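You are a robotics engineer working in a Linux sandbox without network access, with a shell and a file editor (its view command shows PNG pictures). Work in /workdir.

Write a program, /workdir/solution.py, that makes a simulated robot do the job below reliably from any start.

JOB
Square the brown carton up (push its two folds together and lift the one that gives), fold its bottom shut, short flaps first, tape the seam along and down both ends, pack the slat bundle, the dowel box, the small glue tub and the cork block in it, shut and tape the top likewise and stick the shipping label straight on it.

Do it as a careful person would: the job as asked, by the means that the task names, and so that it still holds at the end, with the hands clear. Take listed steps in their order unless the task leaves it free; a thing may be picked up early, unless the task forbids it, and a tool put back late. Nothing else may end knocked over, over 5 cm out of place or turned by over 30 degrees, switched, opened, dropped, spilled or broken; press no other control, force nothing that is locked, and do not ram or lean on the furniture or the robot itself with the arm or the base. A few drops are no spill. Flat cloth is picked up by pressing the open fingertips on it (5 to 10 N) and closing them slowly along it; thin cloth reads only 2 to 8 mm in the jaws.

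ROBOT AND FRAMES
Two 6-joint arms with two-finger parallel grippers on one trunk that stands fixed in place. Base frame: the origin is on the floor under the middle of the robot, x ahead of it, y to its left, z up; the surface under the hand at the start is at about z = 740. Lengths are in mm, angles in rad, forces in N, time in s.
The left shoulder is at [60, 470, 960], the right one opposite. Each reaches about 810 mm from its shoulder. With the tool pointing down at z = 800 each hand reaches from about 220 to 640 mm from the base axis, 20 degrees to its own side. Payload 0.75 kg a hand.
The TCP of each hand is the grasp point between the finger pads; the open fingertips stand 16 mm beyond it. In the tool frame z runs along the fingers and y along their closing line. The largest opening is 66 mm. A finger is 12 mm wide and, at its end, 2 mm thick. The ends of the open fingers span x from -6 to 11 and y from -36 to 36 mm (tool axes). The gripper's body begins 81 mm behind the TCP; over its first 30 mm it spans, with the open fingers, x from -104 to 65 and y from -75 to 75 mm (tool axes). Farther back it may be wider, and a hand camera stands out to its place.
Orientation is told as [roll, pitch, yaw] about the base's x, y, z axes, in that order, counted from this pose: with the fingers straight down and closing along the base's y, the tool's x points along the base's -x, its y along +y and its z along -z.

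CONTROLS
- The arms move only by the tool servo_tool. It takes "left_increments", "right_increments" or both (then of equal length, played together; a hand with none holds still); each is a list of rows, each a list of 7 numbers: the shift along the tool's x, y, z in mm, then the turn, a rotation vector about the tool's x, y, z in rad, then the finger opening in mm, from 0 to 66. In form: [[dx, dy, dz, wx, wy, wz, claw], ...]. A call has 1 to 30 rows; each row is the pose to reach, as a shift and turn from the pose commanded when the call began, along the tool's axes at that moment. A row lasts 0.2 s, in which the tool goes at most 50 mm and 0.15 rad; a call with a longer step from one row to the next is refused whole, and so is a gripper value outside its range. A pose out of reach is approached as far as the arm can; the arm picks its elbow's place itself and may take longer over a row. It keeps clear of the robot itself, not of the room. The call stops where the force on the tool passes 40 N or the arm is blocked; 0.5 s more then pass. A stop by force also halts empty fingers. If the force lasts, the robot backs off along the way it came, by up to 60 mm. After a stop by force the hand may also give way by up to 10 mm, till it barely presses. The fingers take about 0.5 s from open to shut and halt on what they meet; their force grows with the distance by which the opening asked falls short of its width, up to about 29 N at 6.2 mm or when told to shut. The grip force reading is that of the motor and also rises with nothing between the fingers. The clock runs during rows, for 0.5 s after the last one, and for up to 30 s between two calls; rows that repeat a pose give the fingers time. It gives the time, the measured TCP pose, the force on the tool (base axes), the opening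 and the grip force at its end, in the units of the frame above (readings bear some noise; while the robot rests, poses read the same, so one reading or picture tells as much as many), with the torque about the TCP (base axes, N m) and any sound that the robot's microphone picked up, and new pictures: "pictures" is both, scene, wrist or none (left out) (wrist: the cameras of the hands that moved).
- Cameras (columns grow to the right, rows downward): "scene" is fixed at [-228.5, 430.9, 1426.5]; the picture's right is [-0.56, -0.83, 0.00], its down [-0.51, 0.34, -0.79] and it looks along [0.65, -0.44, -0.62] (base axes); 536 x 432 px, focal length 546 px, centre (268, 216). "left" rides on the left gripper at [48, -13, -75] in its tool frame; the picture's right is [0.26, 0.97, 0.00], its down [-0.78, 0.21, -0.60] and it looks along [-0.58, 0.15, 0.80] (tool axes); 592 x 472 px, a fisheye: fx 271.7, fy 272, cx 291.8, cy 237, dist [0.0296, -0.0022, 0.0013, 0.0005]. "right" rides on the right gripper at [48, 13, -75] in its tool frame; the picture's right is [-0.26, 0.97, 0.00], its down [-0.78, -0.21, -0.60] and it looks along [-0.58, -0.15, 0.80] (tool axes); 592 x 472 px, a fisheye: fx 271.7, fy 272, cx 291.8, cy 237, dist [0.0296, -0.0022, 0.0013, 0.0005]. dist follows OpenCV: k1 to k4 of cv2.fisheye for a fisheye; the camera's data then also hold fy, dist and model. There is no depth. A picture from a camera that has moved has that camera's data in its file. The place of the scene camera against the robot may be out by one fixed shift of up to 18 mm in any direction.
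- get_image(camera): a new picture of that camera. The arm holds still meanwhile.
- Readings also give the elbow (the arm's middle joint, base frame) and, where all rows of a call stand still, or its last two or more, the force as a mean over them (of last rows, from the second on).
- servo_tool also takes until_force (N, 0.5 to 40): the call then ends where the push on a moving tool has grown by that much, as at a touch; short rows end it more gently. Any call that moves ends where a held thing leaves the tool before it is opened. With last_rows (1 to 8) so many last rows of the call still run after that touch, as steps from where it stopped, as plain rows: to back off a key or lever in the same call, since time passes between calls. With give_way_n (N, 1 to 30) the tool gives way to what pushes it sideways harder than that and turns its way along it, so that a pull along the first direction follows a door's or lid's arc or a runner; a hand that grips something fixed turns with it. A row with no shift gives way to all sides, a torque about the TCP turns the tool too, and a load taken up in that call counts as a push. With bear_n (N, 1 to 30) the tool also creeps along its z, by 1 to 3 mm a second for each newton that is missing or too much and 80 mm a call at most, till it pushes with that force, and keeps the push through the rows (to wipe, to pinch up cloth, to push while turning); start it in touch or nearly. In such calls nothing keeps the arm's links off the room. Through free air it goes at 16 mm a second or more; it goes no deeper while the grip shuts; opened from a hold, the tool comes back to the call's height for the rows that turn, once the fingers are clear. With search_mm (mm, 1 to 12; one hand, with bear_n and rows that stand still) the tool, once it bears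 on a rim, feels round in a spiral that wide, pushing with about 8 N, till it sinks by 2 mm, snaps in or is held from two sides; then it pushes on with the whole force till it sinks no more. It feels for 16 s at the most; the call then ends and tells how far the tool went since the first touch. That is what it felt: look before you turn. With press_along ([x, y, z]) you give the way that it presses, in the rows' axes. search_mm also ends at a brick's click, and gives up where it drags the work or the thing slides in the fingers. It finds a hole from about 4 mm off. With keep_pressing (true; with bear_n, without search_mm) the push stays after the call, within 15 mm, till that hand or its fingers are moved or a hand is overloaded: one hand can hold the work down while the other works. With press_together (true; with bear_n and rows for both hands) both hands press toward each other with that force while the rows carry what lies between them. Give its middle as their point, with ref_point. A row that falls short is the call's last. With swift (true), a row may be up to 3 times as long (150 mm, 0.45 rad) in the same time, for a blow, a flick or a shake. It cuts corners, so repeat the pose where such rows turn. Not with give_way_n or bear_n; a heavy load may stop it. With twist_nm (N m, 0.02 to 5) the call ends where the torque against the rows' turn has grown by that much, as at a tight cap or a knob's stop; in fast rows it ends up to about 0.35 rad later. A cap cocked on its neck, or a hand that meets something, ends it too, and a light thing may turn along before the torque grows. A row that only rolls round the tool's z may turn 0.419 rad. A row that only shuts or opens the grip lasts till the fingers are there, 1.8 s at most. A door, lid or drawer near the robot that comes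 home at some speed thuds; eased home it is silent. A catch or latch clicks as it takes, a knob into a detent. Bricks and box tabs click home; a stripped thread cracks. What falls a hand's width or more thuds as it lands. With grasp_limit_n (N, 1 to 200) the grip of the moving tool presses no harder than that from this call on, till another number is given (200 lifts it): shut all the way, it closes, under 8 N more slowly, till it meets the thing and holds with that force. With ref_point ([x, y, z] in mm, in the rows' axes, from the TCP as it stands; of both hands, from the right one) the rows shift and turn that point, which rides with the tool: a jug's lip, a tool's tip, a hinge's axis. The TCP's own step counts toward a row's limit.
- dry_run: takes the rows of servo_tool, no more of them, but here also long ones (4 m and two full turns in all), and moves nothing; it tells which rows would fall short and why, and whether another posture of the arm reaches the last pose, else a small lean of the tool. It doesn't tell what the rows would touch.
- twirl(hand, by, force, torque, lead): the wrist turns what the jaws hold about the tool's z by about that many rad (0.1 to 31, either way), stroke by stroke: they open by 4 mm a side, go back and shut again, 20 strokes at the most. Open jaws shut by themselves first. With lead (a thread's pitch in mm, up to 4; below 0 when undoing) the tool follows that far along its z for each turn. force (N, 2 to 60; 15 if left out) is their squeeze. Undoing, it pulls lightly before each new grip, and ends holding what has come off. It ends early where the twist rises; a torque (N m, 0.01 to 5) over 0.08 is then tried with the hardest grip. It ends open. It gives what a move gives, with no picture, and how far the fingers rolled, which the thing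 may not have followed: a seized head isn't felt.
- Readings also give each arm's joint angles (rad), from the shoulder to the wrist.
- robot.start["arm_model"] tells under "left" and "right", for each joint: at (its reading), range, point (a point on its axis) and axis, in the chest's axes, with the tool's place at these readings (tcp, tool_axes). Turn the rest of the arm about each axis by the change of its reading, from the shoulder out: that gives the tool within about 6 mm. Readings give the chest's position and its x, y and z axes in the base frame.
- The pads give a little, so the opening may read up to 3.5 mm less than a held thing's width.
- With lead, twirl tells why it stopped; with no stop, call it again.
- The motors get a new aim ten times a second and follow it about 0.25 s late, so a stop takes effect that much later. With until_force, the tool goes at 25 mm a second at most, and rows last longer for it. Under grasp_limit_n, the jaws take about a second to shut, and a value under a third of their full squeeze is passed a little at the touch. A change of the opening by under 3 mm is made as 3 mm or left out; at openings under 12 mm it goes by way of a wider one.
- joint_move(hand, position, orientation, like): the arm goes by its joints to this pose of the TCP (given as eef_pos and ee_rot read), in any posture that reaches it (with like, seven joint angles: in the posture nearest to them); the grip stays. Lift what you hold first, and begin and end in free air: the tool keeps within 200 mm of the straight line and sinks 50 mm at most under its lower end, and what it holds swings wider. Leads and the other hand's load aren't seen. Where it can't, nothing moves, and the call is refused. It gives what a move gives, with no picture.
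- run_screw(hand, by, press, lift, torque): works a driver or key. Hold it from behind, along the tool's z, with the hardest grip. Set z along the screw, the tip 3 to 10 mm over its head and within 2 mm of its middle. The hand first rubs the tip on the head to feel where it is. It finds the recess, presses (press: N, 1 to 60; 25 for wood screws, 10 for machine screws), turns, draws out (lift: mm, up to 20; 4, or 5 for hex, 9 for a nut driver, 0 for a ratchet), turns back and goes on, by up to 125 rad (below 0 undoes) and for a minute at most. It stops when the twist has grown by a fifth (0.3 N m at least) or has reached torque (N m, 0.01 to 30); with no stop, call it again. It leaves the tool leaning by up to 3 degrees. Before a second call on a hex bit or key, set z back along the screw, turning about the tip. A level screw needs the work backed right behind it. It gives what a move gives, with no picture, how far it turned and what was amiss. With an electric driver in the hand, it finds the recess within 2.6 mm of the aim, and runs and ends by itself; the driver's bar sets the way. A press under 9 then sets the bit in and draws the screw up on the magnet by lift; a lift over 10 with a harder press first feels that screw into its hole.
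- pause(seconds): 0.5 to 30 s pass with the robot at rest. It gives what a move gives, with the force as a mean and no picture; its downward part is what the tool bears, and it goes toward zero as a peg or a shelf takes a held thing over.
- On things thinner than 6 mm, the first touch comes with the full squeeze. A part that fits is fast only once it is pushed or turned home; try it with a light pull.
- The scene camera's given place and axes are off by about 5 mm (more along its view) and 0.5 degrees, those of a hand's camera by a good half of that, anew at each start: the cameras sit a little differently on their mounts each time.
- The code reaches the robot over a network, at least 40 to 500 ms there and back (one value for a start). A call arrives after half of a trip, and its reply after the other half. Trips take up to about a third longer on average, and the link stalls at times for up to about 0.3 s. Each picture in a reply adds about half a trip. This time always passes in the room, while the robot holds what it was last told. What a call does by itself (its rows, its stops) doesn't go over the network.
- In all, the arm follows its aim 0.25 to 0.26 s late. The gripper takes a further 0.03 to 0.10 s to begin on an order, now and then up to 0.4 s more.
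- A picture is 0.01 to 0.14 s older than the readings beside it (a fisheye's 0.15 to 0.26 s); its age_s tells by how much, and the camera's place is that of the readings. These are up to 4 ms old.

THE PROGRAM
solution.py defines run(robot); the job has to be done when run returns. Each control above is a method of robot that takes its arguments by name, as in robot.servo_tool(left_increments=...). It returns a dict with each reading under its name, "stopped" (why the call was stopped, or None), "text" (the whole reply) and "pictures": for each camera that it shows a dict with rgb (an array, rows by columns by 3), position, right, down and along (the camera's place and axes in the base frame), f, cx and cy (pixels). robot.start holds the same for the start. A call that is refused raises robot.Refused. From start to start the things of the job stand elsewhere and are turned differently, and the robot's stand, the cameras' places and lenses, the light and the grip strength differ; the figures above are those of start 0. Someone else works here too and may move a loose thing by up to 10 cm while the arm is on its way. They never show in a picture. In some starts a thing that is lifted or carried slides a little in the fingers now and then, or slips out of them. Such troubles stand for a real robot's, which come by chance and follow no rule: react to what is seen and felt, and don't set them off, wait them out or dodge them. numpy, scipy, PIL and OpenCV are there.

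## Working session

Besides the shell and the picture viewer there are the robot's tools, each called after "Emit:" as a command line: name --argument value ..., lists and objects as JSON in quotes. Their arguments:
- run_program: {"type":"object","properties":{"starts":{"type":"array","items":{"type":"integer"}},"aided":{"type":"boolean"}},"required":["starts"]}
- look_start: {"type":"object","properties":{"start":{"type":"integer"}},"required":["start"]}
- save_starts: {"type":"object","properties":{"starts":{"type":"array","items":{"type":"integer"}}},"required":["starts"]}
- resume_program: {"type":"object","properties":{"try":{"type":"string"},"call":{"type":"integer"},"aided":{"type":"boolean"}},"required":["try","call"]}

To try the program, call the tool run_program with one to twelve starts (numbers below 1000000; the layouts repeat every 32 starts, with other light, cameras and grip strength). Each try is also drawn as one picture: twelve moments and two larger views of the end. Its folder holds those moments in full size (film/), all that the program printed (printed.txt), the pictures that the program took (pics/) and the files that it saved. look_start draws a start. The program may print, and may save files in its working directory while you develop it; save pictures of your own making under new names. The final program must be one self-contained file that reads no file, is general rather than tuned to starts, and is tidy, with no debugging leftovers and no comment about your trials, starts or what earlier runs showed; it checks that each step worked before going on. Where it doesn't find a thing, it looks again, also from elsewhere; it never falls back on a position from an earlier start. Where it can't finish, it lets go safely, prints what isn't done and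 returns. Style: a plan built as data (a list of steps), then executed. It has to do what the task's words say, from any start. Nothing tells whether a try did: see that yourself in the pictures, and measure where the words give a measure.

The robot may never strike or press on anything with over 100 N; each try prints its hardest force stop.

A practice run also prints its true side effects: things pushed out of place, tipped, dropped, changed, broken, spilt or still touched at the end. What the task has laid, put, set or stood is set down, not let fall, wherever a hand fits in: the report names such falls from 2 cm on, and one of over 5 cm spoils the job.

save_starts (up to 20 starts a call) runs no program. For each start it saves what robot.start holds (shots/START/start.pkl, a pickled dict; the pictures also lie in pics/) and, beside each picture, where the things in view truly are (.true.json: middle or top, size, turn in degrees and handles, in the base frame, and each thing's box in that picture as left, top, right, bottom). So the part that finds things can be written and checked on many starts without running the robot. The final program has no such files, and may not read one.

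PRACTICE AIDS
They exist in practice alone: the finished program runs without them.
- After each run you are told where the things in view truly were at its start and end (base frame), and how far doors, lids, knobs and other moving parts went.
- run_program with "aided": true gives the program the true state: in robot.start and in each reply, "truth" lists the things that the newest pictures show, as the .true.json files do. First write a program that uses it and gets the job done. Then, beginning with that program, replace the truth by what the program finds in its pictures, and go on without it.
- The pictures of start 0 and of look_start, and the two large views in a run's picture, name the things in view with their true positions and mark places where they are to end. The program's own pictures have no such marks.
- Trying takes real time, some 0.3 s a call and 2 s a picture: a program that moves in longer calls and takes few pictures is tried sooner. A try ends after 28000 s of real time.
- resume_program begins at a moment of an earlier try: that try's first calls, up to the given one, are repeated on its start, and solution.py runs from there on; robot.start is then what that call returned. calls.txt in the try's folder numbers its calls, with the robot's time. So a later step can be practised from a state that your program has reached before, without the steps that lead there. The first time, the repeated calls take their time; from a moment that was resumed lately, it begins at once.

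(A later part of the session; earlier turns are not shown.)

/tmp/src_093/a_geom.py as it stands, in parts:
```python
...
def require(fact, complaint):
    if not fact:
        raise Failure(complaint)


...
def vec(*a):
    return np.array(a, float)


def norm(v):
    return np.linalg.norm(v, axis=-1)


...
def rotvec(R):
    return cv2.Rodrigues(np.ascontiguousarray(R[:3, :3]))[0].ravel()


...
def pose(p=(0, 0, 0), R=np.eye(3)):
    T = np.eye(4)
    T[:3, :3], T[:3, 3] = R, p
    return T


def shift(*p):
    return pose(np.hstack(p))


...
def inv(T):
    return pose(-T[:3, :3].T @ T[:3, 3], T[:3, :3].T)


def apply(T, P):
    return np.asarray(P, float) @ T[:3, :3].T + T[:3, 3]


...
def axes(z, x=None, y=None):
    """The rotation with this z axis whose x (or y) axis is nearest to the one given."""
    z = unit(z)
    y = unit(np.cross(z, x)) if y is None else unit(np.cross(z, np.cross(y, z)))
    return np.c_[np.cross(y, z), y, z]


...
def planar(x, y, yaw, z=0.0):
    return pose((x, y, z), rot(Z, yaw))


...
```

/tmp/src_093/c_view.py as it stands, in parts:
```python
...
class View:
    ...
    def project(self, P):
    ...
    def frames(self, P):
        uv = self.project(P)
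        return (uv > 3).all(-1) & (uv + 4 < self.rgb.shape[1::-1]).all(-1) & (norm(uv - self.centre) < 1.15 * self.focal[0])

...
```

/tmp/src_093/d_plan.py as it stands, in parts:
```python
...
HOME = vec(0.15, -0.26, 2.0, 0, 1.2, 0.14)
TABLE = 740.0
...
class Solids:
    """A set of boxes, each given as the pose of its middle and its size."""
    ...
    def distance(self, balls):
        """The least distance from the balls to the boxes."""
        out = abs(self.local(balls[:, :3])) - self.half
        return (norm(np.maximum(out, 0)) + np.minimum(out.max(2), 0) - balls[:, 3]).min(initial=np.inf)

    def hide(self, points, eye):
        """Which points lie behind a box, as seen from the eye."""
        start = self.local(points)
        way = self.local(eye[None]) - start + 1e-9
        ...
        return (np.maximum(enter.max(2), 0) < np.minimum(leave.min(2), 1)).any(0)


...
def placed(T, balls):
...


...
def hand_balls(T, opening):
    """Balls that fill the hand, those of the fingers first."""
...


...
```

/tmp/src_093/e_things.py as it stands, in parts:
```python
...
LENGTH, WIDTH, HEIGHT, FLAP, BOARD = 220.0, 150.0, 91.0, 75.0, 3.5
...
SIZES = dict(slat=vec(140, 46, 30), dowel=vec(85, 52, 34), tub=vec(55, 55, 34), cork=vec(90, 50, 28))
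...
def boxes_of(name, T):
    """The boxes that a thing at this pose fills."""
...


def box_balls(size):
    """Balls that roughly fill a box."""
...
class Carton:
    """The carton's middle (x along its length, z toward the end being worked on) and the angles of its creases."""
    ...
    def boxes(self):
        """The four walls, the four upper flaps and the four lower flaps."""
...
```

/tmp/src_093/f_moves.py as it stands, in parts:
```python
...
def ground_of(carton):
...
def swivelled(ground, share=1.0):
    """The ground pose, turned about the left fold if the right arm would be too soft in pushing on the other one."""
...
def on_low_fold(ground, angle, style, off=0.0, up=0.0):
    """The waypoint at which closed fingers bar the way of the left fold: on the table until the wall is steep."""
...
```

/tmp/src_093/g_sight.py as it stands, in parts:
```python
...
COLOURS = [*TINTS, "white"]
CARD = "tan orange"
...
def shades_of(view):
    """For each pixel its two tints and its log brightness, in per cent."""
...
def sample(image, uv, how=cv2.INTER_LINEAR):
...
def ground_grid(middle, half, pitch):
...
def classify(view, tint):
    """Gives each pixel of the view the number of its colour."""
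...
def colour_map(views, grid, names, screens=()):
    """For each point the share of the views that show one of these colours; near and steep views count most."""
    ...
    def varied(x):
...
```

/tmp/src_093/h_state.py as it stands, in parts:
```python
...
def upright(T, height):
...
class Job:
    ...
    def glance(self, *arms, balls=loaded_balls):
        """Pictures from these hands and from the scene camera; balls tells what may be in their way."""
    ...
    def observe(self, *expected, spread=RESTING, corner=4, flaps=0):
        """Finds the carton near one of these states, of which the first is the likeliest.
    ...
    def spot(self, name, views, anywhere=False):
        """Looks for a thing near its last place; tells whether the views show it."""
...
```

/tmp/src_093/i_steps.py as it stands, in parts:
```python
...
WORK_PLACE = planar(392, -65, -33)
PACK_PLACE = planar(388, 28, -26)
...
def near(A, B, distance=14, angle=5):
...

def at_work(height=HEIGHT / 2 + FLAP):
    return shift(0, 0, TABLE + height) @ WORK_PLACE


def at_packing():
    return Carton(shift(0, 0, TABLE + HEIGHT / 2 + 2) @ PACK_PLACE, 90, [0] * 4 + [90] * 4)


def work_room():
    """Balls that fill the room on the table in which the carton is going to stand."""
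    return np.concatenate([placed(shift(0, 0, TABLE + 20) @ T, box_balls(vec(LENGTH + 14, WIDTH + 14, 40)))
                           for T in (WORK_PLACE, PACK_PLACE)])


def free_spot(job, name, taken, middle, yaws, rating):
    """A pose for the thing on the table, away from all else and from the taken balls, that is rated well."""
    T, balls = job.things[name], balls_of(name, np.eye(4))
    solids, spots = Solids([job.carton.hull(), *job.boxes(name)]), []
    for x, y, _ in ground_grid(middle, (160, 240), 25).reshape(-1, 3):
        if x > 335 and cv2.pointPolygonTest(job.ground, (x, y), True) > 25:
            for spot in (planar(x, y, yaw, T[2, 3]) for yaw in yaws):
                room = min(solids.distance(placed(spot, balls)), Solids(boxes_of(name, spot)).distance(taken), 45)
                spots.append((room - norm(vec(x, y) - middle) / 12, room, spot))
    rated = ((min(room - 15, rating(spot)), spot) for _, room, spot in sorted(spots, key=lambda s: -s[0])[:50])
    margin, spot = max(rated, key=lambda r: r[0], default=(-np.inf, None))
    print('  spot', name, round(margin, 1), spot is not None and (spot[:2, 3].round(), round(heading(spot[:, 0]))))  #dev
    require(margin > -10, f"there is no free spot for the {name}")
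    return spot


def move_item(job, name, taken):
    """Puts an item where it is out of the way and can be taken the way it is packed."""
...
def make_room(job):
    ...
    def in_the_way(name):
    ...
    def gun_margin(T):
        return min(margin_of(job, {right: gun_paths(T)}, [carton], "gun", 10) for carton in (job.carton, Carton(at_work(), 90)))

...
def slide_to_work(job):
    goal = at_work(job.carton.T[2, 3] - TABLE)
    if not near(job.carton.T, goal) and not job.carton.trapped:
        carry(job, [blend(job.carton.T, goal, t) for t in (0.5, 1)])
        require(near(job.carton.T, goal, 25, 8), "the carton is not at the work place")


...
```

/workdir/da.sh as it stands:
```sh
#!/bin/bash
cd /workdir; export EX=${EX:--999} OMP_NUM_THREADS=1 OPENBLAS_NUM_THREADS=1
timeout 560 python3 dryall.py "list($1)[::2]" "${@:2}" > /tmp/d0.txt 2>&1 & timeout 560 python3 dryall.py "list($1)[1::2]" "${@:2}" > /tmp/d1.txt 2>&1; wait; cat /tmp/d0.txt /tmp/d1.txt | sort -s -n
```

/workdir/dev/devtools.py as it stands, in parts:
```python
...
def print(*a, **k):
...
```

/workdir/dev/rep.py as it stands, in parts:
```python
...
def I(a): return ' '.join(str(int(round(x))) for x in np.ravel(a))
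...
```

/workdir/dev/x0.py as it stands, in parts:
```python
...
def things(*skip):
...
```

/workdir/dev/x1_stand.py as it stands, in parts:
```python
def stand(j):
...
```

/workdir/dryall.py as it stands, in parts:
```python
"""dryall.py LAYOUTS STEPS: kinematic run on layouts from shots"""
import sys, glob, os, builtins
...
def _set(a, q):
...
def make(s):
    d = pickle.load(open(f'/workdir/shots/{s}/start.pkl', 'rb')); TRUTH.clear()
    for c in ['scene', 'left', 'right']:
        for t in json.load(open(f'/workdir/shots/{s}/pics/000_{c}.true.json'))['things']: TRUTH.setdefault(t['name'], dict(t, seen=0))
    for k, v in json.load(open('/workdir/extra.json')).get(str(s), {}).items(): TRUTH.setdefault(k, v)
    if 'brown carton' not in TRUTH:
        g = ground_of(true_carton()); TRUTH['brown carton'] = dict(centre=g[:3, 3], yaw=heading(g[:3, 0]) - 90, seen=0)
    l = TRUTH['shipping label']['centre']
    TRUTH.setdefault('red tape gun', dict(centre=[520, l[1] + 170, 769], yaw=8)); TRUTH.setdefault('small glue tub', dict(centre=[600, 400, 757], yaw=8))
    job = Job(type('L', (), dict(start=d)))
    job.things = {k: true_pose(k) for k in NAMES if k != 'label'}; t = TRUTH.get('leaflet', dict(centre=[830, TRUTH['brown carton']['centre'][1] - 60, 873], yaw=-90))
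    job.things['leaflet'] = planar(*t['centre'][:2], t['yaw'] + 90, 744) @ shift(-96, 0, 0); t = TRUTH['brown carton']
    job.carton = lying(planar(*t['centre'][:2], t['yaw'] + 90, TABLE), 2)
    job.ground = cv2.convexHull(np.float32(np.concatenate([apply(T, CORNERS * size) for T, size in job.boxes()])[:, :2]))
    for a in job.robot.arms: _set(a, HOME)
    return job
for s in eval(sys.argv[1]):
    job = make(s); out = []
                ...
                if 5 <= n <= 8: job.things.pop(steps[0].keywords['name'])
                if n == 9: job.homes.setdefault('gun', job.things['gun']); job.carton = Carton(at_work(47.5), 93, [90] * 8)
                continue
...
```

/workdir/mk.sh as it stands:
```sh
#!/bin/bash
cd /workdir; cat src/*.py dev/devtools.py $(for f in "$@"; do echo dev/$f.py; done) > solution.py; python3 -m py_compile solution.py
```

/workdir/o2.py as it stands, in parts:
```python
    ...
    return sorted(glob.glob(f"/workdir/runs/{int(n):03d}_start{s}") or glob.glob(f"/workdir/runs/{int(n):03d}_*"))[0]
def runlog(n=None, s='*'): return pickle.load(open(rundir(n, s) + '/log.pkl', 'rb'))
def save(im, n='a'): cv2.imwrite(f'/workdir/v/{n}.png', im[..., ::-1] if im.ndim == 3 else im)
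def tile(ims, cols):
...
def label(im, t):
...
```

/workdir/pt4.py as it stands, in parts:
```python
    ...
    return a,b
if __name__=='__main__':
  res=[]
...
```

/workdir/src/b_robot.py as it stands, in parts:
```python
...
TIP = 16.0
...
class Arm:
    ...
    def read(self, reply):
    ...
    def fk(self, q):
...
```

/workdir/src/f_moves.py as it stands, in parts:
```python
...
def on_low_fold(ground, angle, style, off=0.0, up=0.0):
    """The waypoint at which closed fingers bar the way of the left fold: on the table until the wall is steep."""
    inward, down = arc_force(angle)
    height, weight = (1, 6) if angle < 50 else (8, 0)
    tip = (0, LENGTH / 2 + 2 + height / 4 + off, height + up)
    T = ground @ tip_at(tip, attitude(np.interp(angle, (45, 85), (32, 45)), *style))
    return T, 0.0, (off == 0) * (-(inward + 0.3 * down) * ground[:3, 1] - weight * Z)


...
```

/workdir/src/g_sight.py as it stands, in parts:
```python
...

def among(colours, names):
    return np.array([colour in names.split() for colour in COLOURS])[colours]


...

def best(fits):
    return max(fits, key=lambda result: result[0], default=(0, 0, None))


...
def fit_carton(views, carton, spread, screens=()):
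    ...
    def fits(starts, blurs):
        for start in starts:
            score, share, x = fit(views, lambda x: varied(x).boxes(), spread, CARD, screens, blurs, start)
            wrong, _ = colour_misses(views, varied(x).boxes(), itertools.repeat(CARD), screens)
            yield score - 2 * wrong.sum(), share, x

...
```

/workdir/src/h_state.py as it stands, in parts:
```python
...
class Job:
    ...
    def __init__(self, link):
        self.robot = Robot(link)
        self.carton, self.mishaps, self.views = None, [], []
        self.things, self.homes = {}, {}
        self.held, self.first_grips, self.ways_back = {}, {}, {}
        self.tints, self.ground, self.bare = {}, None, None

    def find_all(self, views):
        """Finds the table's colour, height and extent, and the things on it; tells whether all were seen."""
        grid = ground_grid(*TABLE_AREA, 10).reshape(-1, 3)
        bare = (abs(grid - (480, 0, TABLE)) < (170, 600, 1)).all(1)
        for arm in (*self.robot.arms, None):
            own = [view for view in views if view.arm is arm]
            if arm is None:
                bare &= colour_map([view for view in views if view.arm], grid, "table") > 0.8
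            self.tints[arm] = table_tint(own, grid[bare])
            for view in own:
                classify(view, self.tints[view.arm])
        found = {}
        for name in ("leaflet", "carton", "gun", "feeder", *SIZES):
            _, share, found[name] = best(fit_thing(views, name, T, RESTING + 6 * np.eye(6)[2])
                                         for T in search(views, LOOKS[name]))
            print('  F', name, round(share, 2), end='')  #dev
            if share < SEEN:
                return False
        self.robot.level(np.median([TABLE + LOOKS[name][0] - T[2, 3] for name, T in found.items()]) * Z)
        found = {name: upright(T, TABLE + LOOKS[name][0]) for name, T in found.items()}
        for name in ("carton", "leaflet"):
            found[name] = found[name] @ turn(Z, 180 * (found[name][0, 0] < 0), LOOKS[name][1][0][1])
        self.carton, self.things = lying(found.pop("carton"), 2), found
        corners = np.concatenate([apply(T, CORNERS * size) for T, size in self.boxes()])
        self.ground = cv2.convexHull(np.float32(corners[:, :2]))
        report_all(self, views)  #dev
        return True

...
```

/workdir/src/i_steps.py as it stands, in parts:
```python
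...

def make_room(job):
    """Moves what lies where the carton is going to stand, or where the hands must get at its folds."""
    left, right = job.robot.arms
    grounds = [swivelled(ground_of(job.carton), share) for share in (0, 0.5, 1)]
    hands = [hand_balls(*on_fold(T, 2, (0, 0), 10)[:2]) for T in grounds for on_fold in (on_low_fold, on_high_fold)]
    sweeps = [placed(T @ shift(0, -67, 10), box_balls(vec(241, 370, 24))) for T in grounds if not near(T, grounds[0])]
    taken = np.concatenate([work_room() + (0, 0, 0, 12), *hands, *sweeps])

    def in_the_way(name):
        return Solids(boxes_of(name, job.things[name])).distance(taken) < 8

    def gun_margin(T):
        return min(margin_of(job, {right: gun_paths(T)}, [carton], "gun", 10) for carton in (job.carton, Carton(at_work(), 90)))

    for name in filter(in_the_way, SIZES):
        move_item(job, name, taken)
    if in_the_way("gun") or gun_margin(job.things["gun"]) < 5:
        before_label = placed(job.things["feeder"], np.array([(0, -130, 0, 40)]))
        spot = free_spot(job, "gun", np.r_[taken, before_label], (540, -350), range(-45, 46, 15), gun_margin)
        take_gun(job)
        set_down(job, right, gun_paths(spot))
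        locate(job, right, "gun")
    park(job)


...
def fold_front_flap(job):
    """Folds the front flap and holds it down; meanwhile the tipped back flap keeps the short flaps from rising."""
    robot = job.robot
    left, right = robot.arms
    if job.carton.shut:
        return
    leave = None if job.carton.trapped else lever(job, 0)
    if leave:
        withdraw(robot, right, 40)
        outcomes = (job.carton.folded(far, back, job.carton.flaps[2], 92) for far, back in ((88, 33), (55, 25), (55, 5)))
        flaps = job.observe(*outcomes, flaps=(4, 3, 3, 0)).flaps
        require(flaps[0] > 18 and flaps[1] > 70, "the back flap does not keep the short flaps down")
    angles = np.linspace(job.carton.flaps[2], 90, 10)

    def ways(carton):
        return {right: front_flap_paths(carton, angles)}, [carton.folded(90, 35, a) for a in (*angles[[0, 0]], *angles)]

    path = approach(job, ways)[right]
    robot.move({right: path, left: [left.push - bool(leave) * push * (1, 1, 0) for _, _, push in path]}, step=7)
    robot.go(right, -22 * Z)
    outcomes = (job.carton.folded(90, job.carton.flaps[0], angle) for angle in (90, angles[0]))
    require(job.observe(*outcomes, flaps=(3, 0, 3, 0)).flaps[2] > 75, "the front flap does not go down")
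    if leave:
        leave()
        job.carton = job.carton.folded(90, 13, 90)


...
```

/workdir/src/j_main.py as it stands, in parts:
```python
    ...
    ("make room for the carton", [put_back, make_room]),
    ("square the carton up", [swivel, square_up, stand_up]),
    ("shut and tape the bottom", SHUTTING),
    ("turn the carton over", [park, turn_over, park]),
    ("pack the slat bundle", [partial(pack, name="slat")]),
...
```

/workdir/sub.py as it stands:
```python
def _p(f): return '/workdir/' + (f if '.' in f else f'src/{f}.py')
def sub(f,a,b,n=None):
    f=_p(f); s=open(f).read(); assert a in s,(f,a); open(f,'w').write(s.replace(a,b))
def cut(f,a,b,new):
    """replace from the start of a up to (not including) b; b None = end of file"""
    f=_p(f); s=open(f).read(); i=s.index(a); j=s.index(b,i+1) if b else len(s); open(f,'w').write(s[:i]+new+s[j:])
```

```bash
cd /workdir && grep -n "def stop_of" -A14 src/b_robot.py | head -20; cat > pe.py <<'E'
from o2 import *
ims=[]
for d in sorted(glob.glob('/workdir/runs/089_*')+glob.glob('/workdir/runs/091_*')+glob.glob('/workdir/runs/093_*')):
    n,s=d.split('/')[-1].split('_start'); L=pickle.load(open(d+'/log.pkl','rb'))
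    tints=next(x for k,c,x in L if k=='carton')['tints']; vs=[]
    for k,c,x in L:
        if k=='view' and x['step']=='survey':
            v=object.__new__(View); v.__dict__.update(x); v.arm={'left':LA,'right':RA}.get(v.name); vs.append(classify(v,tints[v.name]))
    pickle.dump([{k:(None if k in('shades','arm','truth','hands') else a) for k,a in vars(v).items()} for v in vs],open(f'/tmp/sv_{s}.pkl','wb'))
    g=ground_grid((325,0),(175,450),4)
    m=colour_map(vs,g,'table'); rows=np.percentile(m,80,axis=1)
    print(s,int(s)%32,g[np.argmax(rows>.6),0,0],g[np.argmin(np.cumsum(rows-.5)),0,0],flush=True)
    ims.append(label(np.repeat((m[::-1,::-1]*255).astype(np.uint8)[...,None],3,2),s))
save(tile(ims,5))
E
rm -f v/a.png; ./py pe.py
```

```text
173:    def stop_of(self, reply, *moved):
174-        """Raises if a call was stopped, unless only a flap left the gap between the fingers of an empty hand.
175-
176-        A hand that stood still goes on pressing.
177-        """
178-        stopped = reply["stopped"] or ("out of reach" if "out of reach" in reply["text"] else "")
179-        if stopped and not any(f"({arm.name} hand): the held thing" in stopped for arm in self.arms if not arm.load[0]):
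180-            for arm in self.arms:
181-                if arm in moved or not arm.push.any():
182-                    arm.resync()
183-            self.sync(*(arm for arm in self.arms if arm.push.any()))
184-            raise (Slip if "the held thing" in stopped else Failure)(stopped)
185-        return stopped
186-
187-    def jump(self, arm, q):
32 0 150.0 150.0
33 1 150.0 150.0
34 2 154.0 150.0
35 3 162.0 154.0
36 4 150.0 150.0
37 5 150.0 150.0
38 6 154.0 150.0
39 7 150.0 150.0
40 8 186.0 182.0
41 9 166.0 162.0
42 10 150.0 150.0
43 11 174.0 170.0
44 12 158.0 150.0
45 13 150.0 150.0
46 14 150.0 150.0
47 15 150.0 150.0
48 16 150.0 150.0
49 17 150.0 150.0
50 18 150.0 150.0
51 19 150.0 150.0
52 20 150.0 150.0
53 21 166.0 162.0
54 22 150.0 150.0
55 23 154.0 150.0
56 24 154.0 150.0
57 25 150.0 150.0
58 26 170.0 166.0
59 27 150.0 150.0
```

View /workdir/v/a.png

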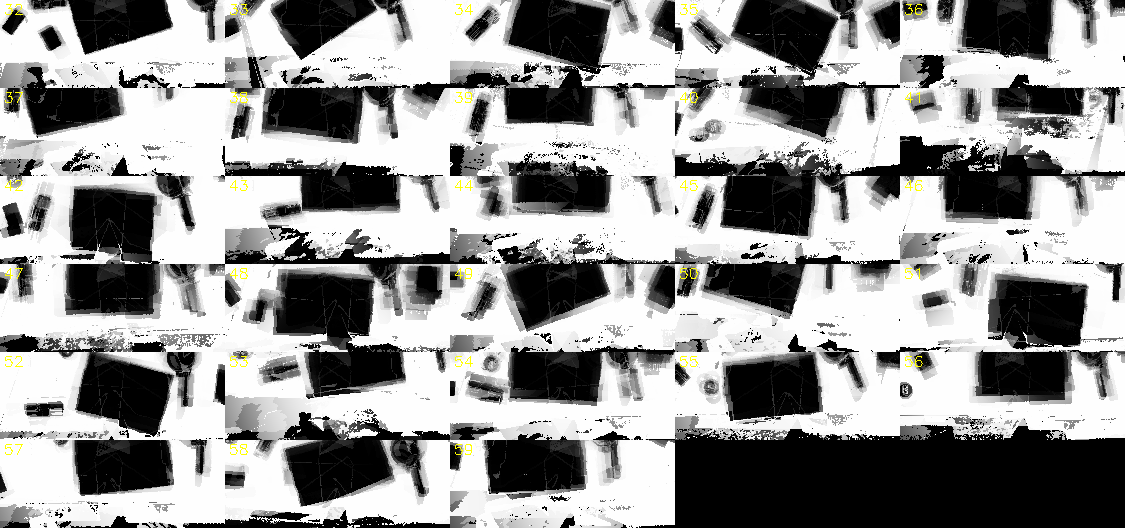

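```bash
cd /workdir && cat > pe2.py <<'E'
from o2 import *
def load(s):
    o=[]
    for d in pickle.load(open(f'/tmp/sv_{s}.pkl','rb')):
        v=object.__new__(View); v.__dict__.update(d); v.shades=shades_of(v); o.append(v)
    return o
def near_edge(views):
    grid=ground_grid((290,0),(130,450),3); steps=[]
    for view in views:
        uv=view.project(grid); shown=(sample(view.colours,uv,cv2.INTER_NEAREST)==COLOURS.index('table'))[2:]
        step=norm((lambda s:s[2:]-s[:-2])(sample(view.shades,uv)))
        steps.append(((step>12)*shown,shown))
    edges,shown=np.sum(steps,0).sum(2)
    return grid[1:-1,0,0],edges/(shown+50)
if __name__=='__main__':
  ims=[]
  for s in range(32,60):
    vs=load(s); xs,p=near_edge(vs); k=p.argmax(); q=p.copy(); q[max(k-4,0):k+5]=0
    print(s,s%32,xs[k],p[k].round(2),'next',xs[q.argmax()],q.max().round(2))
    if s in (53,43,37,49,42,41,39,44):
        g=ground_grid((325,0),(175,450),2); I=np.array([sample(v.rgb,v.project(g)).astype(float) for v in vs]); ok=np.array([sample(v.colours,v.project(g),cv2.INTER_NEAREST)>0 for v in vs])
        I[~ok]=np.nan; im=np.nan_to_num(np.nanmedian(I,0)).astype(np.uint8); im[int((xs[k]-150)/2),::6]=(255,0,0); ims.append(label(im[::-1,::-1],s))
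  save(tile(ims,2))
E
rm -f v/a.png; ./py pe2.py 2>/dev/null
```

```text
32 0 250.0 0.78 next 169.0 0.37
33 1 298.0 0.53 next 283.0 0.4
34 2 235.0 0.46 next 169.0 0.31
35 3 232.0 0.42 next 247.0 0.39
36 4 292.0 0.41 next 307.0 0.37
37 5 316.0 0.38 next 286.0 0.35
38 6 190.0 0.57 next 208.0 0.41
39 7 277.0 0.54 next 208.0 0.42
40 8 202.0 0.49 next 313.0 0.35
41 9 292.0 0.5 next 166.0 0.44
42 10 166.0 0.53 next 187.0 0.36
43 11 301.0 0.6 next 175.0 0.37
44 12 277.0 0.42 next 217.0 0.33
45 13 163.0 0.45 next 262.0 0.4
46 14 280.0 0.42 next 316.0 0.28
47 15 208.0 0.48 next 235.0 0.37
48 16 190.0 0.44 next 163.0 0.43
49 17 223.0 0.42 next 238.0 0.29
50 18 289.0 0.53 next 304.0 0.31
51 19 187.0 0.5 next 208.0 0.26
52 20 187.0 0.49 next 211.0 0.42
53 21 349.0 0.52 next 334.0 0.39
54 22 238.0 0.41 next 220.0 0.31
55 23 250.0 0.54 next 172.0 0.42
56 24 250.0 0.45 next 187.0 0.39
57 25 172.0 0.55 next 253.0 0.47
58 26 163.0 0.49 next 193.0 0.37
59 27 301.0 0.57 next 187.0 0.27
```

View /workdir/v/a.png

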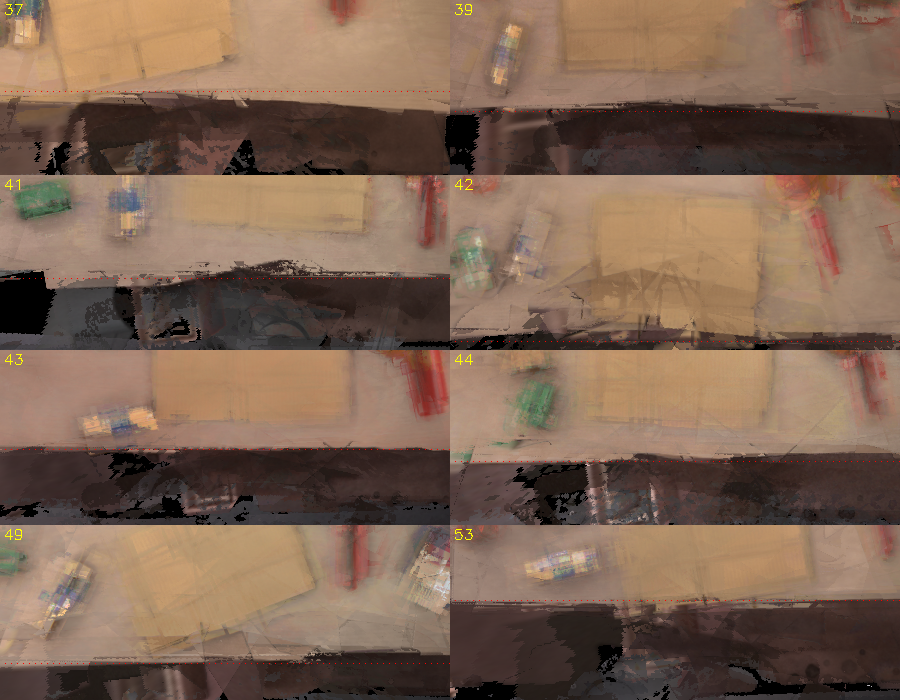

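```bash
cd /workdir && cat > pe3.py <<'E'
from pe2 import *
def near_edge(views):
    """Where the table begins; the floor before it is darker."""
    grid = ground_grid((310, -30), (110, 250), 4)
    light = np.hstack([sample(view.shades, view.project(grid))[..., 2] for view in views])
    shown = np.hstack([sample(view.colours, view.project(grid), cv2.INTER_NEAREST) > 0 for view in views])
    profile = vec(*(np.median(row[k]) for row, k in zip(light, shown)))
    return grid[np.argmax(np.cumsum(np.sign(profile[-1] - 35 - profile))), 0, 0], profile
for s in range(32,60):
    x,p=near_edge(load(s)); print(s,s%32,x,(p-p[-1])[::5].round().astype(int))
E
./py pe3.py 2>&1 | tail -30
```

```text
32 0 248.0 [-123 -137 -142  -12  -15  -14   -8   -3   -3   -2    0]
33 1 292.0 [ -96 -120 -120 -117  -96  -14   -1    0    0    0    0]
34 2 236.0 [-111 -112  -26  -20  -13   -9   -4   -2    0    1    0]
35 3 236.0 [ -96 -103  -29  -14  -11   -9   -5   -2   -2   -2   -1]
36 4 292.0 [-115 -133 -139 -142 -141  -18   -6   -1   -4   -3   -1]
37 5 296.0 [-114 -121 -123 -130 -125  -15   -6   -4   -4   -1    0]
38 6 200.0 [-17  -5  -5  -7  -8 -10  -5  -1   0   0   0]
39 7 288.0 [ -92 -124 -131 -137 -125  -14   -1   -1   -5   -3   -1]
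40 8 300.0 [-118 -117 -116 -112 -102  -45  -10   -8   -4   -1    0]
41 9 304.0 [ -87  -99 -100 -124 -120 -104   -6   -2   -2   -2   -2]
42 10 200.0 [-23 -14 -14 -15 -13  -8  -6  -3  -2   0   0]
43 11 300.0 [ -96 -105 -117 -134 -132  -93   -4   -2    0    0    0]
44 12 284.0 [ -84 -104 -112 -117  -83   -6   -2   -3   -3   -1    0]
45 13 244.0 [-109 -111 -107  -32  -15   -7   -3   -3   -3   -2   -1]
46 14 300.0 [-104 -118 -121 -140 -126  -42   -9   -2   -2   -2   -2]
47 15 244.0 [-119 -116  -88  -13  -16   -8   -2    1   -2   -1   -1]
48 16 200.0 [-13 -18 -15 -14 -12 -12  -8  -5  -3  -3  -1]
49 17 236.0 [-121 -124  -13  -22  -11   -6   -2   -1   -2    0    0]
50 18 300.0 [ -99 -104 -121 -114 -119  -54  -10   -2    0    1    1]
51 19 200.0 [-27 -16 -12 -11  -9  -9  -5  -5  -4  -3  -1]
52 20 204.0 [-23  -9 -11 -12 -13 -10  -5  -4  -2   0   0]
53 21 340.0 [ -94 -107 -119 -132 -113 -109 -104  -40   -7   -5   -3]
54 22 232.0 [-104 -116  -19  -11   -9   -9   -4   -1   -2   -2   -1]
55 23 248.0 [-119 -117  -93  -17  -13  -10   -6   -1    0    0   -1]
56 24 252.0 [-109 -138 -111  -30  -15  -11   -9   -3   -1    0   -1]
57 25 252.0 [-123 -131 -123  -23  -14   -7   -3   -1   -2   -1    0]
58 26 212.0 [-67 -23 -18  -8  -9  -8  -7  -3  -1   2   1]
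59 27 296.0 [-120 -126 -123 -117 -104  -20   -4   -4   -4   -3   -1]
```

```bash
cd /workdir && python3 - <<'E'
from sub import *
sub('g_sight','''def among(colours, names):''','''def near_edge(views):
    """How far ahead of the robot the table begins; the floor before it is darker."""
    grid = ground_grid((310, -30), (110, 250), 4)
    light = np.hstack([sample(view.shades, view.project(grid))[..., 2] for view in views])
    shown = np.hstack([sample(view.colours, view.project(grid), cv2.INTER_NEAREST) > 0 for view in views])
    dark = shown & (light < np.median(light[-5:][shown[-5:]]) - 50)
    return grid[np.argmax(np.cumsum(2 * dark.sum(1) - shown.sum(1))), 0, 0]


def among(colours, names):''')
sub('h_state','''        self.tints, self.ground, self.bare = {}, None, None''','''        self.tints, self.ground, self.edge, self.bare = {}, None, None, None''')
sub('h_state','''        self.ground = cv2.convexHull(np.float32(corners[:, :2]))''','''        self.ground, self.edge = cv2.convexHull(np.float32(corners[:, :2])), near_edge(views)
        print(' edge', self.edge, end='')  #dev''')
cut('i_steps','def at_work(','def free_spot','''def inward(job):
    """The shift that keeps the work clear of the table's edge."""
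    return shift(np.clip(job.edge - 298, 0, 60) * X)


def at_work(job, height=HEIGHT / 2 + FLAP):
    return inward(job) @ shift(0, 0, TABLE + height) @ WORK_PLACE


def at_packing(job):
    return Carton(inward(job) @ shift(0, 0, TABLE + HEIGHT / 2 + 2) @ PACK_PLACE, 90, [0] * 4 + [90] * 4)


def work_room(job):
    """Balls that fill the room on the table in which the carton is going to stand."""
    balls = box_balls(vec(LENGTH + 14, WIDTH + 14, 40))
    return np.concatenate([placed(upright(T, TABLE + 20), balls) for T in (at_work(job), at_packing(job).T)])


''')
s=open('src/i_steps.py').read()
s=s.replace('def inward(job)','def off_edge(job)').replace('inward(job)','off_edge(job)')
s=s.replace('at_work()','at_work(job)').replace('at_packing()','at_packing(job)').replace('work_room()','work_room(job)').replace('at_work(job.carton.T','at_work(job, job.carton.T')
s=s.replace('if x > 335 and','if x > max(335, job.edge + 40) and')
open('src/i_steps.py','w').write(s)
s=open('dryall.py').read()
s=s.replace('at_work()','at_work(job)').replace('at_packing()','at_packing(job)').replace('at_work(47.5)','at_work(job, 47.5)')
s=s.replace("    for a in job.robot.arms: _set(a, HOME)","    job.edge = {21: 340, 8: 300, 9: 304, 11: 300, 14: 300, 18: 300}.get(s, 280)\n    for a in job.robot.arms: _set(a, HOME)")
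open('dryall.py','w').write(s)
E
grep -n "at_work\|at_packing\|work_room" src/*.py | cut -c1-150; ./mk.sh rep y1; ./da.sh '[21,9]'
```

```text
src/i_steps.py:122:def at_work(job, height=HEIGHT / 2 + FLAP):
src/i_steps.py:126:def at_packing(job):
src/i_steps.py:130:def work_room(job):
src/i_steps.py:133:    return np.concatenate([placed(upright(T, TABLE + 20), balls) for T in (at_work(job), at_packing(job).T)])
src/i_steps.py:171:    return margin_of(job, {job.robot.left: paths}, [at_packing(job)], name, enough=8)
src/i_steps.py:180:    taken = np.concatenate([work_room(job) + (0, 0, 0, 12), *hands, *sweeps])
src/i_steps.py:186:        return min(margin_of(job, {right: gun_paths(T)}, [carton], "gun", 10) for carton in (job.carton, Carton(at_work(job), 90)))
src/i_steps.py:306:        carry(job, [shift(0, 0, height) @ blend(job.carton.T, at_work(job), t) for t, height in stages], bend=14)
src/i_steps.py:336:    goal = at_work(job, job.carton.T[2, 3] - TABLE)
src/i_steps.py:581:    air, goal = planar(420, 0, -24, TABLE + 220), shift(0, 0, 1) @ at_packing(job).T @ turn(Y, 180)
src/i_steps.py:624:            move_item(job, name, work_room(job))
src/i_steps.py:720:    goal = at_work(job, job.carton.T[2, 3] - TABLE) @ shift(0, 140, 0)
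9 |1:   style 35 0   spot slat 8.0 (array([410., 240.]), 0) 10 10   spot gun 10.0 (array([ 580., -390.]), -15) 6 10 |2:   slide 130 12 19 |3: 6 16 18 15 7 20 20 10 20 19 |4: 11 |5: 10 -1 -1 |6: 10 3 3 |7: 10 6 6 |8: 10 4 4 |9: 20 6 5 16 20 20 7 20 20 10 20 20 |10: 10 20 19 19 |11: 20 18 |12: 7 9
21 |1:   style 35 0   spot slat 2.5 (array([460., 265.]), 90) 10 10 |2:   slide 130 7 19 |3: -99 left [7, 7, 7, 7, 7, 7]   ease [47, 50, 48, 47, 46, 46, 46, 45, 44, 44, 45]   dist [83, 60, 57, 54, 48, 41, 33, 25, 16, 9, 6]   ball 6 10 [328. -61. 983.  15.] [ 52.   9. -78.] right [-99, -99, -99, -99, -99, -99]     [None, None, None, None, None, None, None, None, None, None, None] FAIL the hands cannot get there
```

```bash
cd /workdir && python3 - <<'E'
s=open('dryall.py').read()
s=s.replace("for s in eval(sys.argv[1]):","if os.environ.get('OE'): exec(os.environ['OE'])\nfor s in eval(sys.argv[1]):")
open('dryall.py','w').write(s)
E
export OMP_NUM_THREADS=1 OPENBLAS_NUM_THREADS=1 EX=-999
r(){ for w in "$@"; do echo "$w: $(OE="WORK_PLACE=planar($w); PACK_PLACE=planar(410,28,-26); off_edge=lambda j:np.eye(4)" python3 dryall.py '[21]' 3,4,5,9 2>&1 | cut -c1-170 | head -1)"; done; }
r 424,-65,-33 424,-90,-33 424,-115,-33 424,-65,-40 > /tmp/a.txt & r 420,-90,-40 420,-110,-40 416,-90,-46 424,-100,-28 > /tmp/b.txt; wait; cat /tmp/a.txt /tmp/b.txt
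```

```text
424,-65,-33: 21 |3: 5 16 18 15 6 20 20 8 20 19 |4: 11 |5: 10 -99 left [-99]     [None, 22, 27, 40, 49, 45, 39] FAIL the hands cannot get there
424,-90,-33: 21 |3: 6 17 18 15 6 20 20 8 20 19 |4: 11 |5: 10 -99 left [-99]     [None, 22, 27, 40, 49, 45, 39] FAIL the hands cannot get there
424,-115,-33: 21 |3: 6 17 18 -99 left [-99, -99, -99, -99, -99, -99, -99, -99, -99, -99]     [None, None, None, None, None, None, None, None, None, None, None, None, 46, 46] FAIL the h
424,-65,-40: 21 |3: 6 16 18 15 6 20 20 8 20 19 |4: 11 |5: 10 -99 left [-99]     [None, 22, 27, 40, 49, 45, 39] FAIL the hands cannot get there
420,-90,-40: 21 |3: 6 16 18 10 6 20 20 8 20 20 |4: 4 |5: 10 -99 left [-99]     [None, 22, 27, 40, 49, 45, 39] FAIL the hands cannot get there
420,-110,-40: 21 |3: 6 17 18 -99 left [-99, -99, -99, -99, -99, -99, -99, -99, -99, -99]     [None, None, None, None, None, None, None, None, None, None, None, None, 44, 44] FAIL the h
416,-90,-46: 21 |3: 6 16 18 -99 left [-99, -99, -99, -99, -99, -99, -99, -99, -99, -99]     [None, None, None, None, None, None, None, None, None, None, None, None, 38, 38] FAIL the h
424,-100,-28: 21 |3: 5 17 18 15 6 20 20 8 20 19 |4: 11 |5: 10 -99 left [-99]     [None, 22, 27, 40, 49, 45, 39] FAIL the hands cannot get there
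```

```bash
cd /workdir && python3 - <<'E'
from sub import *
cut('i_steps','def off_edge(','def work_room','''def off_edge(job, way):
    """The shift along this way that keeps the work clear of the table's edge."""
    return shift(np.clip(job.edge - 306, 0, 36) * way)


def at_work(job, height=HEIGHT / 2 + FLAP):
    return off_edge(job, X - 0.6 * Y) @ shift(0, 0, TABLE + height) @ WORK_PLACE


def at_packing(job):
    T = off_edge(job, (X + Y) / 2) @ shift(0, 0, TABLE + HEIGHT / 2 + 2) @ PACK_PLACE
    return Carton(T, 90, [0] * 4 + [90] * 4)


''')
E
./mk.sh rep y1; ./da.sh '[21]'; python3 f.py 93 53 | head -30
```

```text
21 |1:   style 35 0   spot slat 2.5 (array([460., 265.]), 90) 10 10 |2:   slide 130 7 19 |3: 6 17 18 15 6 20 20 8 20 19 |4: 11 |5: 10 0 0 |6: 10 3 3 |7: 10 6 6 |8: 10 4 4 |9: 20 6 5 16 20 20 7 20 20 8 20 20 |10: 10 20 12 10 HANDS CLOSE 8 bare 8 HANDS CLOSE 8 bare 30 |11: 20 11 |12:

==093_start53
<survey 46>; spot slat 3.0 460., 265., 90; gr slat 45.2 21.1 1.4 0.2 -0.; G#65 slat 33 0.55 d 0 0 0 r 0 -0.3 0.2 w45.2 true 1 0 1; down 0 0 0 | 1 1 0; <make_room 76>; slide 170; touch 0.1 0.2; contact -1.4 20.4; R 95 4 14 -7; -3 0 2; 490 -153 830 y-84 c98 0 0 0 0; <square_up 109>; <stand_up 130>; <fold_short_flaps 146>; <fold_front_flap 173>; C#180 -8 0.35 373 -62 865 y-30 c85 14 89 90 89 TRUE 376 -64 867 y-34 c87 12 90 90 90 1 0 2 0 a8; Trying to shut and tape the bottom: the carton is not where it should be.; <start_afresh 202>; C#212 140 0.50 385 -60 868 y-35 c90 19 90 87 91 TRUE 385 -63 866 y-34 c87 12 90 90 90 1 0 1 0 a4; <fold_front_flap 212>; C#217 106 0.51 383 -61 868 y-35 c89 18 89 87 92 TRUE 384 -63 866 y-35 c87 12 90 90 90 1 0 1 0 a3; C#223 -78 0.29 363 -51 864 y-34 c87 93 90 59 90 TRUE 367 -62 869 y-35 c88 90 90 87 90 2 0 0 0 a10; Trying to shut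 and tape the bottom: the carton is not where it should be.; NOT DONE shut and tape the bottom
```

```bash
cd /workdir; cat > t1.py <<'E'
from o2 import *
L=runlog(93,53); S=Solids(boxes_of('slat',planar(460,265,90,755)))
for k,c,d in L:
    if k=='view' and 70<c<110 and 'slat bundle' in d['truth'] and d['truth']['slat bundle']['seen']==c: print(c,d['truth']['slat bundle']['centre'],d['truth']['slat bundle']['yaw'])
    if k=='play' and 80<c<106 and 'left' in d:
        x=d['left']; A=x['aim']@inv(LA.fk(x['rows'][-1])); o=[]
        for q in x['rows'][::max(1,len(x['rows'])//10)]:
            T=A@LA.fk(q); B=hand_balls(T,0); ds=[S.distance(b[None]) for b in B]; i=np.argmin(ds); o.append(f"{ds[i]:.0f}")
        print(' play',c,len(x['rows']),*o,apply(inv(T),B[i,:3]).round(),'err',(x['now']-x['aim'])[:3,3].round(),np.degrees(rotvec(x['now']@inv(x['aim']))).round(),'tip',apply(x['now'],TIP*Z).round())
E
./py t1.py
```

```text
74 [458.0, 267.0, 755.0] -90.0
75 [458.0, 267.0, 755.0] -90.0
81 [458.0, 267.0, 755.0] -90.0
82 [458.0, 267.0, 755.0] -90.0
83 [458.0, 267.0, 755.0] -90.0
 play 84 6 48 41 35 29 29 29 [-12.  11. -40.] err [ 2. -0.  1.] [-0. -0. -0.] tip [450. 123. 756.]
 play 85 2 29 29 [-12.  11. -40.] err [-1.  2. -2.] [ 0.  0. -0.] tip [447. 126. 753.]
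 play 86 2 29 29 [-12.  11. -40.] err [-0. -1. -0.] [0. 0. 0.] tip [447. 123. 755.]
 play 87 8 27 25 21 18 18 18 18 18 [-15.  64. -93.] err [-1. -1.  0.] [ 0. -0.  0.] tip [447. 122. 741.]
 play 92 7 18 18 18 18 18 18 18 [-15.  64. -93.] err [-0. -1. -0.] [ 0. -0. -0.] tip [448. 123. 741.]
 play 94 6 18 18 18 18 18 18 [-15.  64. -93.] err [ 0. -1. -0.] [ 0. -0. -0.] tip [448. 122. 741.]
 play 95 5 18 18 18 18 18 [-15.  64. -93.] err [-0. -2.  0.] [ 0. -0. -0.] tip [448. 122. 741.]
96 [458.0, 267.0, 755.0] -90.0
97 [458.0, 267.0, 755.0] -90.0
98 [458.0, 267.0, 755.0] -90.0
 play 100 49 17 17 17 17 18 13 10 7 18 33 55 79 92 [ -20.   64. -112.] err [ 6. -2. 14.] [-1. -1.  0.] tip [477. -46. 762.]
 play 101 5 92 92 92 92 92 [ -20.   64. -112.] err [ 7. -3. 14.] [-1. -1.  0.] tip [478. -46. 762.]
102 [488.0, 124.0, 755.0] -89.0
 play 103 15 82 73 65 58 55 53 51 51 55 59 65 70 76 82 88 [-15.  64. -93.] err [-0. -0. -1.] [0. 0. 0.] tip [447. 125. 837.]
107 [478.0, 148.0, 755.0] -91.0
108 [478.0, 148.0, 755.0] -91.0
109 [478.0, 148.0, 755.0] -91.0
```

```bash
cd /workdir && python3 - <<'E'
from sub import *
sub('g_sight','''def best(fits):''','''def card_covered(views, carton):
    """By how many small squares the card outweighs all else that is seen within the carton's outline."""
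    solids, middle, balance = Solids(carton.boxes()), carton.T[:3, 3], 0
    square = ground_grid((0, 0), (230, 230), 7).reshape(-1, 3) * (X + Y)
    for view in views:
        points = apply(pose(middle, axes(view.eye - middle, x=X)), square)
        colours = sample(view.colours, view.project(points), cv2.INTER_NEAREST)
        within = solids.hide(3 * points - 2 * view.eye, view.eye) & view.frames(points) & (colours > 0)
        balance += (2 * among(colours[within], CARD) - 1).sum()
    return balance


def best(fits):''')
sub('g_sight','yield score - 2 * wrong.sum(), share, x','yield score - 2 * wrong.sum() + card_covered(views, varied(x)), share, x')
sub('i_steps','''        flaps = job.observe(*outcomes, flaps=(4, 3, 3, 0)).flaps
        require(flaps[0] > 18 and flaps[1] > 70, "the back flap does not keep the short flaps down")''','''        require(job.observe(*outcomes, flaps=(4, 3, 3, 0)).flaps[0] > 18, "the back flap does not tip over")''')
sub('i_steps','((88, 33), (55, 25), (55, 5))','((88, 33), (55, 5))')
cut('i_steps','def make_room(job):','    def gun_margin(T):','''def in_the_way(job, name, balls, margin):
    return name in job.things and Solids(boxes_of(name, job.things[name])).distance(balls) < margin


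def keep_room(job):
    """Looks whether an item has come to lie where the carton is going to stand, and moves it away."""
    views = job.glance(*job.robot.arms)
    for name in SIZES:
        if job.spot(name, views) and in_the_way(job, name, work_room(job), 2):
            move_item(job, name, work_room(job))


def make_room(job):
    """Moves what lies where the carton is going to stand, or where the hands must get at its folds."""
    right = job.robot.right
    grounds = [swivelled(ground_of(job.carton), share) for share in (0, 0.5, 1)]
    hands = [hand_balls(*on_fold(T, 2, (0, 0), 10)[:2]) for T in grounds for on_fold in (on_low_fold, on_high_fold)]
    sweeps = [placed(T @ shift(0, -67, 10), box_balls(vec(241, 370, 24))) for T in grounds if not near(T, grounds[0])]
    taken = np.concatenate([work_room(job) + (0, 0, 0, 12), *hands, *sweeps])
    leaning = hand_balls(*on_low_fold(grounds[-1], 90, (0, 0), up=-10)[:2])

''')
sub('i_steps','''    for name in filter(in_the_way, SIZES):
        move_item(job, name, taken)
    if in_the_way("gun") or''','''    for name in SIZES:
        if in_the_way(job, name, taken, 8):
            move_item(job, name, np.r_[taken, leaning])
    if in_the_way(job, "gun", taken, 8) or''')
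sub('j_main','[swivel, square_up, stand_up]','[swivel, square_up, keep_room, stand_up]')
sub('j_main','[park, turn_over, park]','[keep_room, park, turn_over, park]')
sub('f_moves','np.interp(angle, (45, 85), (32, 45))','np.interp(angle, (55, 88), (32, 45))')
E
cat pt3.py; cat ct.py
```

```text
"""pt3.py RUN STARTS : refit the logged carton observations, compare with truth"""
from ct import *
TRUTH = {}; DEV = {}; exec(open('/workdir/dev/rep.py').read())
if os.environ.get('OLD'): View.past_robot = lambda s, P: np.zeros(len(P))
R = []
for s in eval(sys.argv[2]):
    for n, d, f in groups(int(sys.argv[1]), s):
        vs = f(); TRUTH.clear(); TRUTH.update(vs[-1].truth); FRAME[0] = d['frame']; ex = [Carton(**e) for e in d['expected']]
        t = nearest_telling(true_carton(2), ex[0]); step = vs[0].step
        fl = d.get('flaps', (14, 12, 3, 0) if ex[0].flaps[0] == 33 else (3, 25, 3, 25) if ex[0].flaps[3] == 55 else (3, 3, 8, 10) if ex[0].flaps[3] == 68 else (3, 0, 3, 0) if step in ('fold_front_flap', 'fold_back_flap', 'tape_seam') and len(ex) > 1 else 40 if step == 'start_afresh' else 0)
        sp = d.get('spread', np.r_[RESTING, 4, np.ones(4) + fl])
        fs = [fit_carton(vs, e, sp) for e in ex]; sc, sh, c = best(fs); g = gap(c.T, t.T); df = (c.flaps - t.flaps)[:4]; free = sp[7:] > 1
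        R.append((sh, *g, abs(c.corner - t.corner)))
        if abs(df * free).max() > 7 or g[0] > 5 or sh < .42 or (len(ex) > 1 and os.environ.get('M')): print(s, n, step[:12], round(sh, 2), I(g), '|', I(df), '|', I([x[0] for x in fs]))
R = np.array(R); print(len(R), 'share min/10/50', np.percentile(R[:, 0], (0, 10, 50)), 'err mean', R[:, 1:].mean(0), 'max', R[:, 1:].max(0))
from o2 import *
def groups(run, s):
    L = runlog(run, s); vs = {v.call: v for v in views_of(run, s)}
    for v in vs.values():
        if getattr(v, 'robot_balls', None) is None:
            b = [arm_balls(a, *v.hands[a.name][1:]) for a in (LA, RA)]; T, _, w = v.hands['right']
            v.robot_balls = np.concatenate(b + [placed(T @ inv(GUN_HOLD), GUN_BALLS)] * int(20 < w < 25 and v.step in ('tape_seam', 'put_back', 'take_gun', 'return_gun', 'make_room')))
    groups.views = vs
    for k, n, d in L:
        if k == 'carton':
            yield n, d, lambda n=n, d=d: [classify(vs[c], d['tints'][vs[c].name]) for c in (n - 2, n - 1, n)]
def crop(v, c, cs=(), size=330):
    uv = v.project(c.T[:3, 3] + 20 * Z).astype(int); r = 100 if v.arm is None else 220; im = up(v.rgb, 2)
    for k, col in zip(cs, ((0, 255, 0), (255, 0, 255))):
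        for T, s in k.boxes()[4:8]: draw_box(im, v, T, s, col, 2)
    uv = np.clip(uv, r, np.array(v.rgb.shape[1::-1]) - r)
    return cv2.resize(cv2.getRectSubPix(im, (4 * r, 4 * r), tuple(map(float, 2 * uv))), (size, size), interpolation=cv2.INTER_AREA)
```

```bash
cd /workdir && sed -i "s/^if os.environ.get('OLD').*/if os.environ.get('OLD'): fit_carton.__globals__['card_covered'] = lambda *a: 0/; s/(14, 12, 3, 0) if/(4, 3, 3, 0) if/; s/else 40 if step == 'start_afresh' else 0/else 0/; s/if abs(df \* free).max() > 7 or g\[0\] > 5 or sh < .42/if abs(df[[0, 2]]).max() > 12 or g[0] > 5 or abs(c.corner - t.corner) > 4 or sh < .42/" pt3.py; export OMP_NUM_THREADS=1 OPENBLAS_NUM_THREADS=1; (OLD=1 timeout 560 ./py pt3.py 93 '[48,49,50,51,52,55]' > /tmp/a.txt 2>&1 &  timeout 560 ./py pt3.py 93 '[48,49,50,51,52,55]' > /tmp/b.txt 2>&1; wait); cat /tmp/a.txt; echo; cat /tmp/b.txt
```

```text
49 89 swivel 0.4 1 0 | 0 0 0 1 | 62
49 108 square_up 0.41 2 1 | 0 0 0 0 | 80
49 146 stand_up 0.5 6 3 | 2 1 -4 4 | 159
49 245 tape_seam 0.54 2 1 | 28 1 37 1 | 137
49 249 tape_seam 0.23 33 14 | 27 1 37 1 | -192
49 264 start_afresh 0.26 16 10 | 0 -3 -1 -4 | -314 -487 -405 -319 -195
51 596 start_afresh 0.68 1 0 | 0 -3 35 -5 | 316 100 249 342 244
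51 608 fold_front_f 0.66 1 0 | 0 0 33 -4 | 244
55 126 square_up 0.37 2 1 | 0 0 1 0 | 25 -18
55 259 tape_seam 0.21 56 22 | 30 1 38 1 | -111
55 272 start_afresh 0.22 25 15 | 37 1 36 1 | -253 -517 -473 -381 -359
55 293 fold_back_fl 0.55 1 0 | 38 1 37 1 | 217
55 300 fold_back_fl 0.55 1 1 | 36 1 38 1 | 221
55 307 fold_back_fl 0.56 1 0 | 37 1 37 1 | 245
55 323 tape_seam 0.28 38 10 | 26 1 38 1 | -63
55 327 tape_seam 0.23 35 7 | 23 1 38 1 | -95
243 share min/10/50 [0.21 0.5  0.64] err mean [2.29 0.71 0.45] max [55.63 21.88 12.82]

49 89 swivel 0.4 1 0 | 0 0 0 1 | 3851
49 108 square_up 0.41 2 1 | 0 0 0 0 | 3636
49 146 stand_up 0.51 7 3 | 2 0 -4 4 | 2224
49 245 tape_seam 0.54 2 1 | 28 1 37 1 | 2375
49 249 tape_seam 0.23 33 14 | 27 1 37 1 | 1604
49 264 start_afresh 0.25 24 13 | 1 -5 0 -4 | 628 528 1078 1387 1696
51 596 start_afresh 0.68 1 0 | 0 -3 35 -5 | 3227 2774 3205 3230 2741
51 608 fold_front_f 0.66 1 0 | 0 0 33 -4 | 2732
55 126 square_up 0.37 2 1 | 0 0 1 0 | 3356 3223
55 259 tape_seam 0.24 38 22 | 30 1 36 2 | 1460
55 272 start_afresh 0.3 9 7 | 37 1 36 1 | 1996 32 347 1014 1045
55 293 fold_back_fl 0.54 1 0 | 38 1 37 1 | 2701
55 300 fold_back_fl 0.55 1 1 | 36 1 38 1 | 2691
55 307 fold_back_fl 0.56 1 0 | 37 1 37 1 | 2577
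55 323 tape_seam 0.23 34 23 | 25 1 38 1 | 1344
55 327 tape_seam 0.48 7 1 | 22 1 35 1 | 1843
243 share min/10/50 [0.23 0.5  0.64] err mean [2.05 0.72 0.48] max [38.19 22.5  16.49]
```

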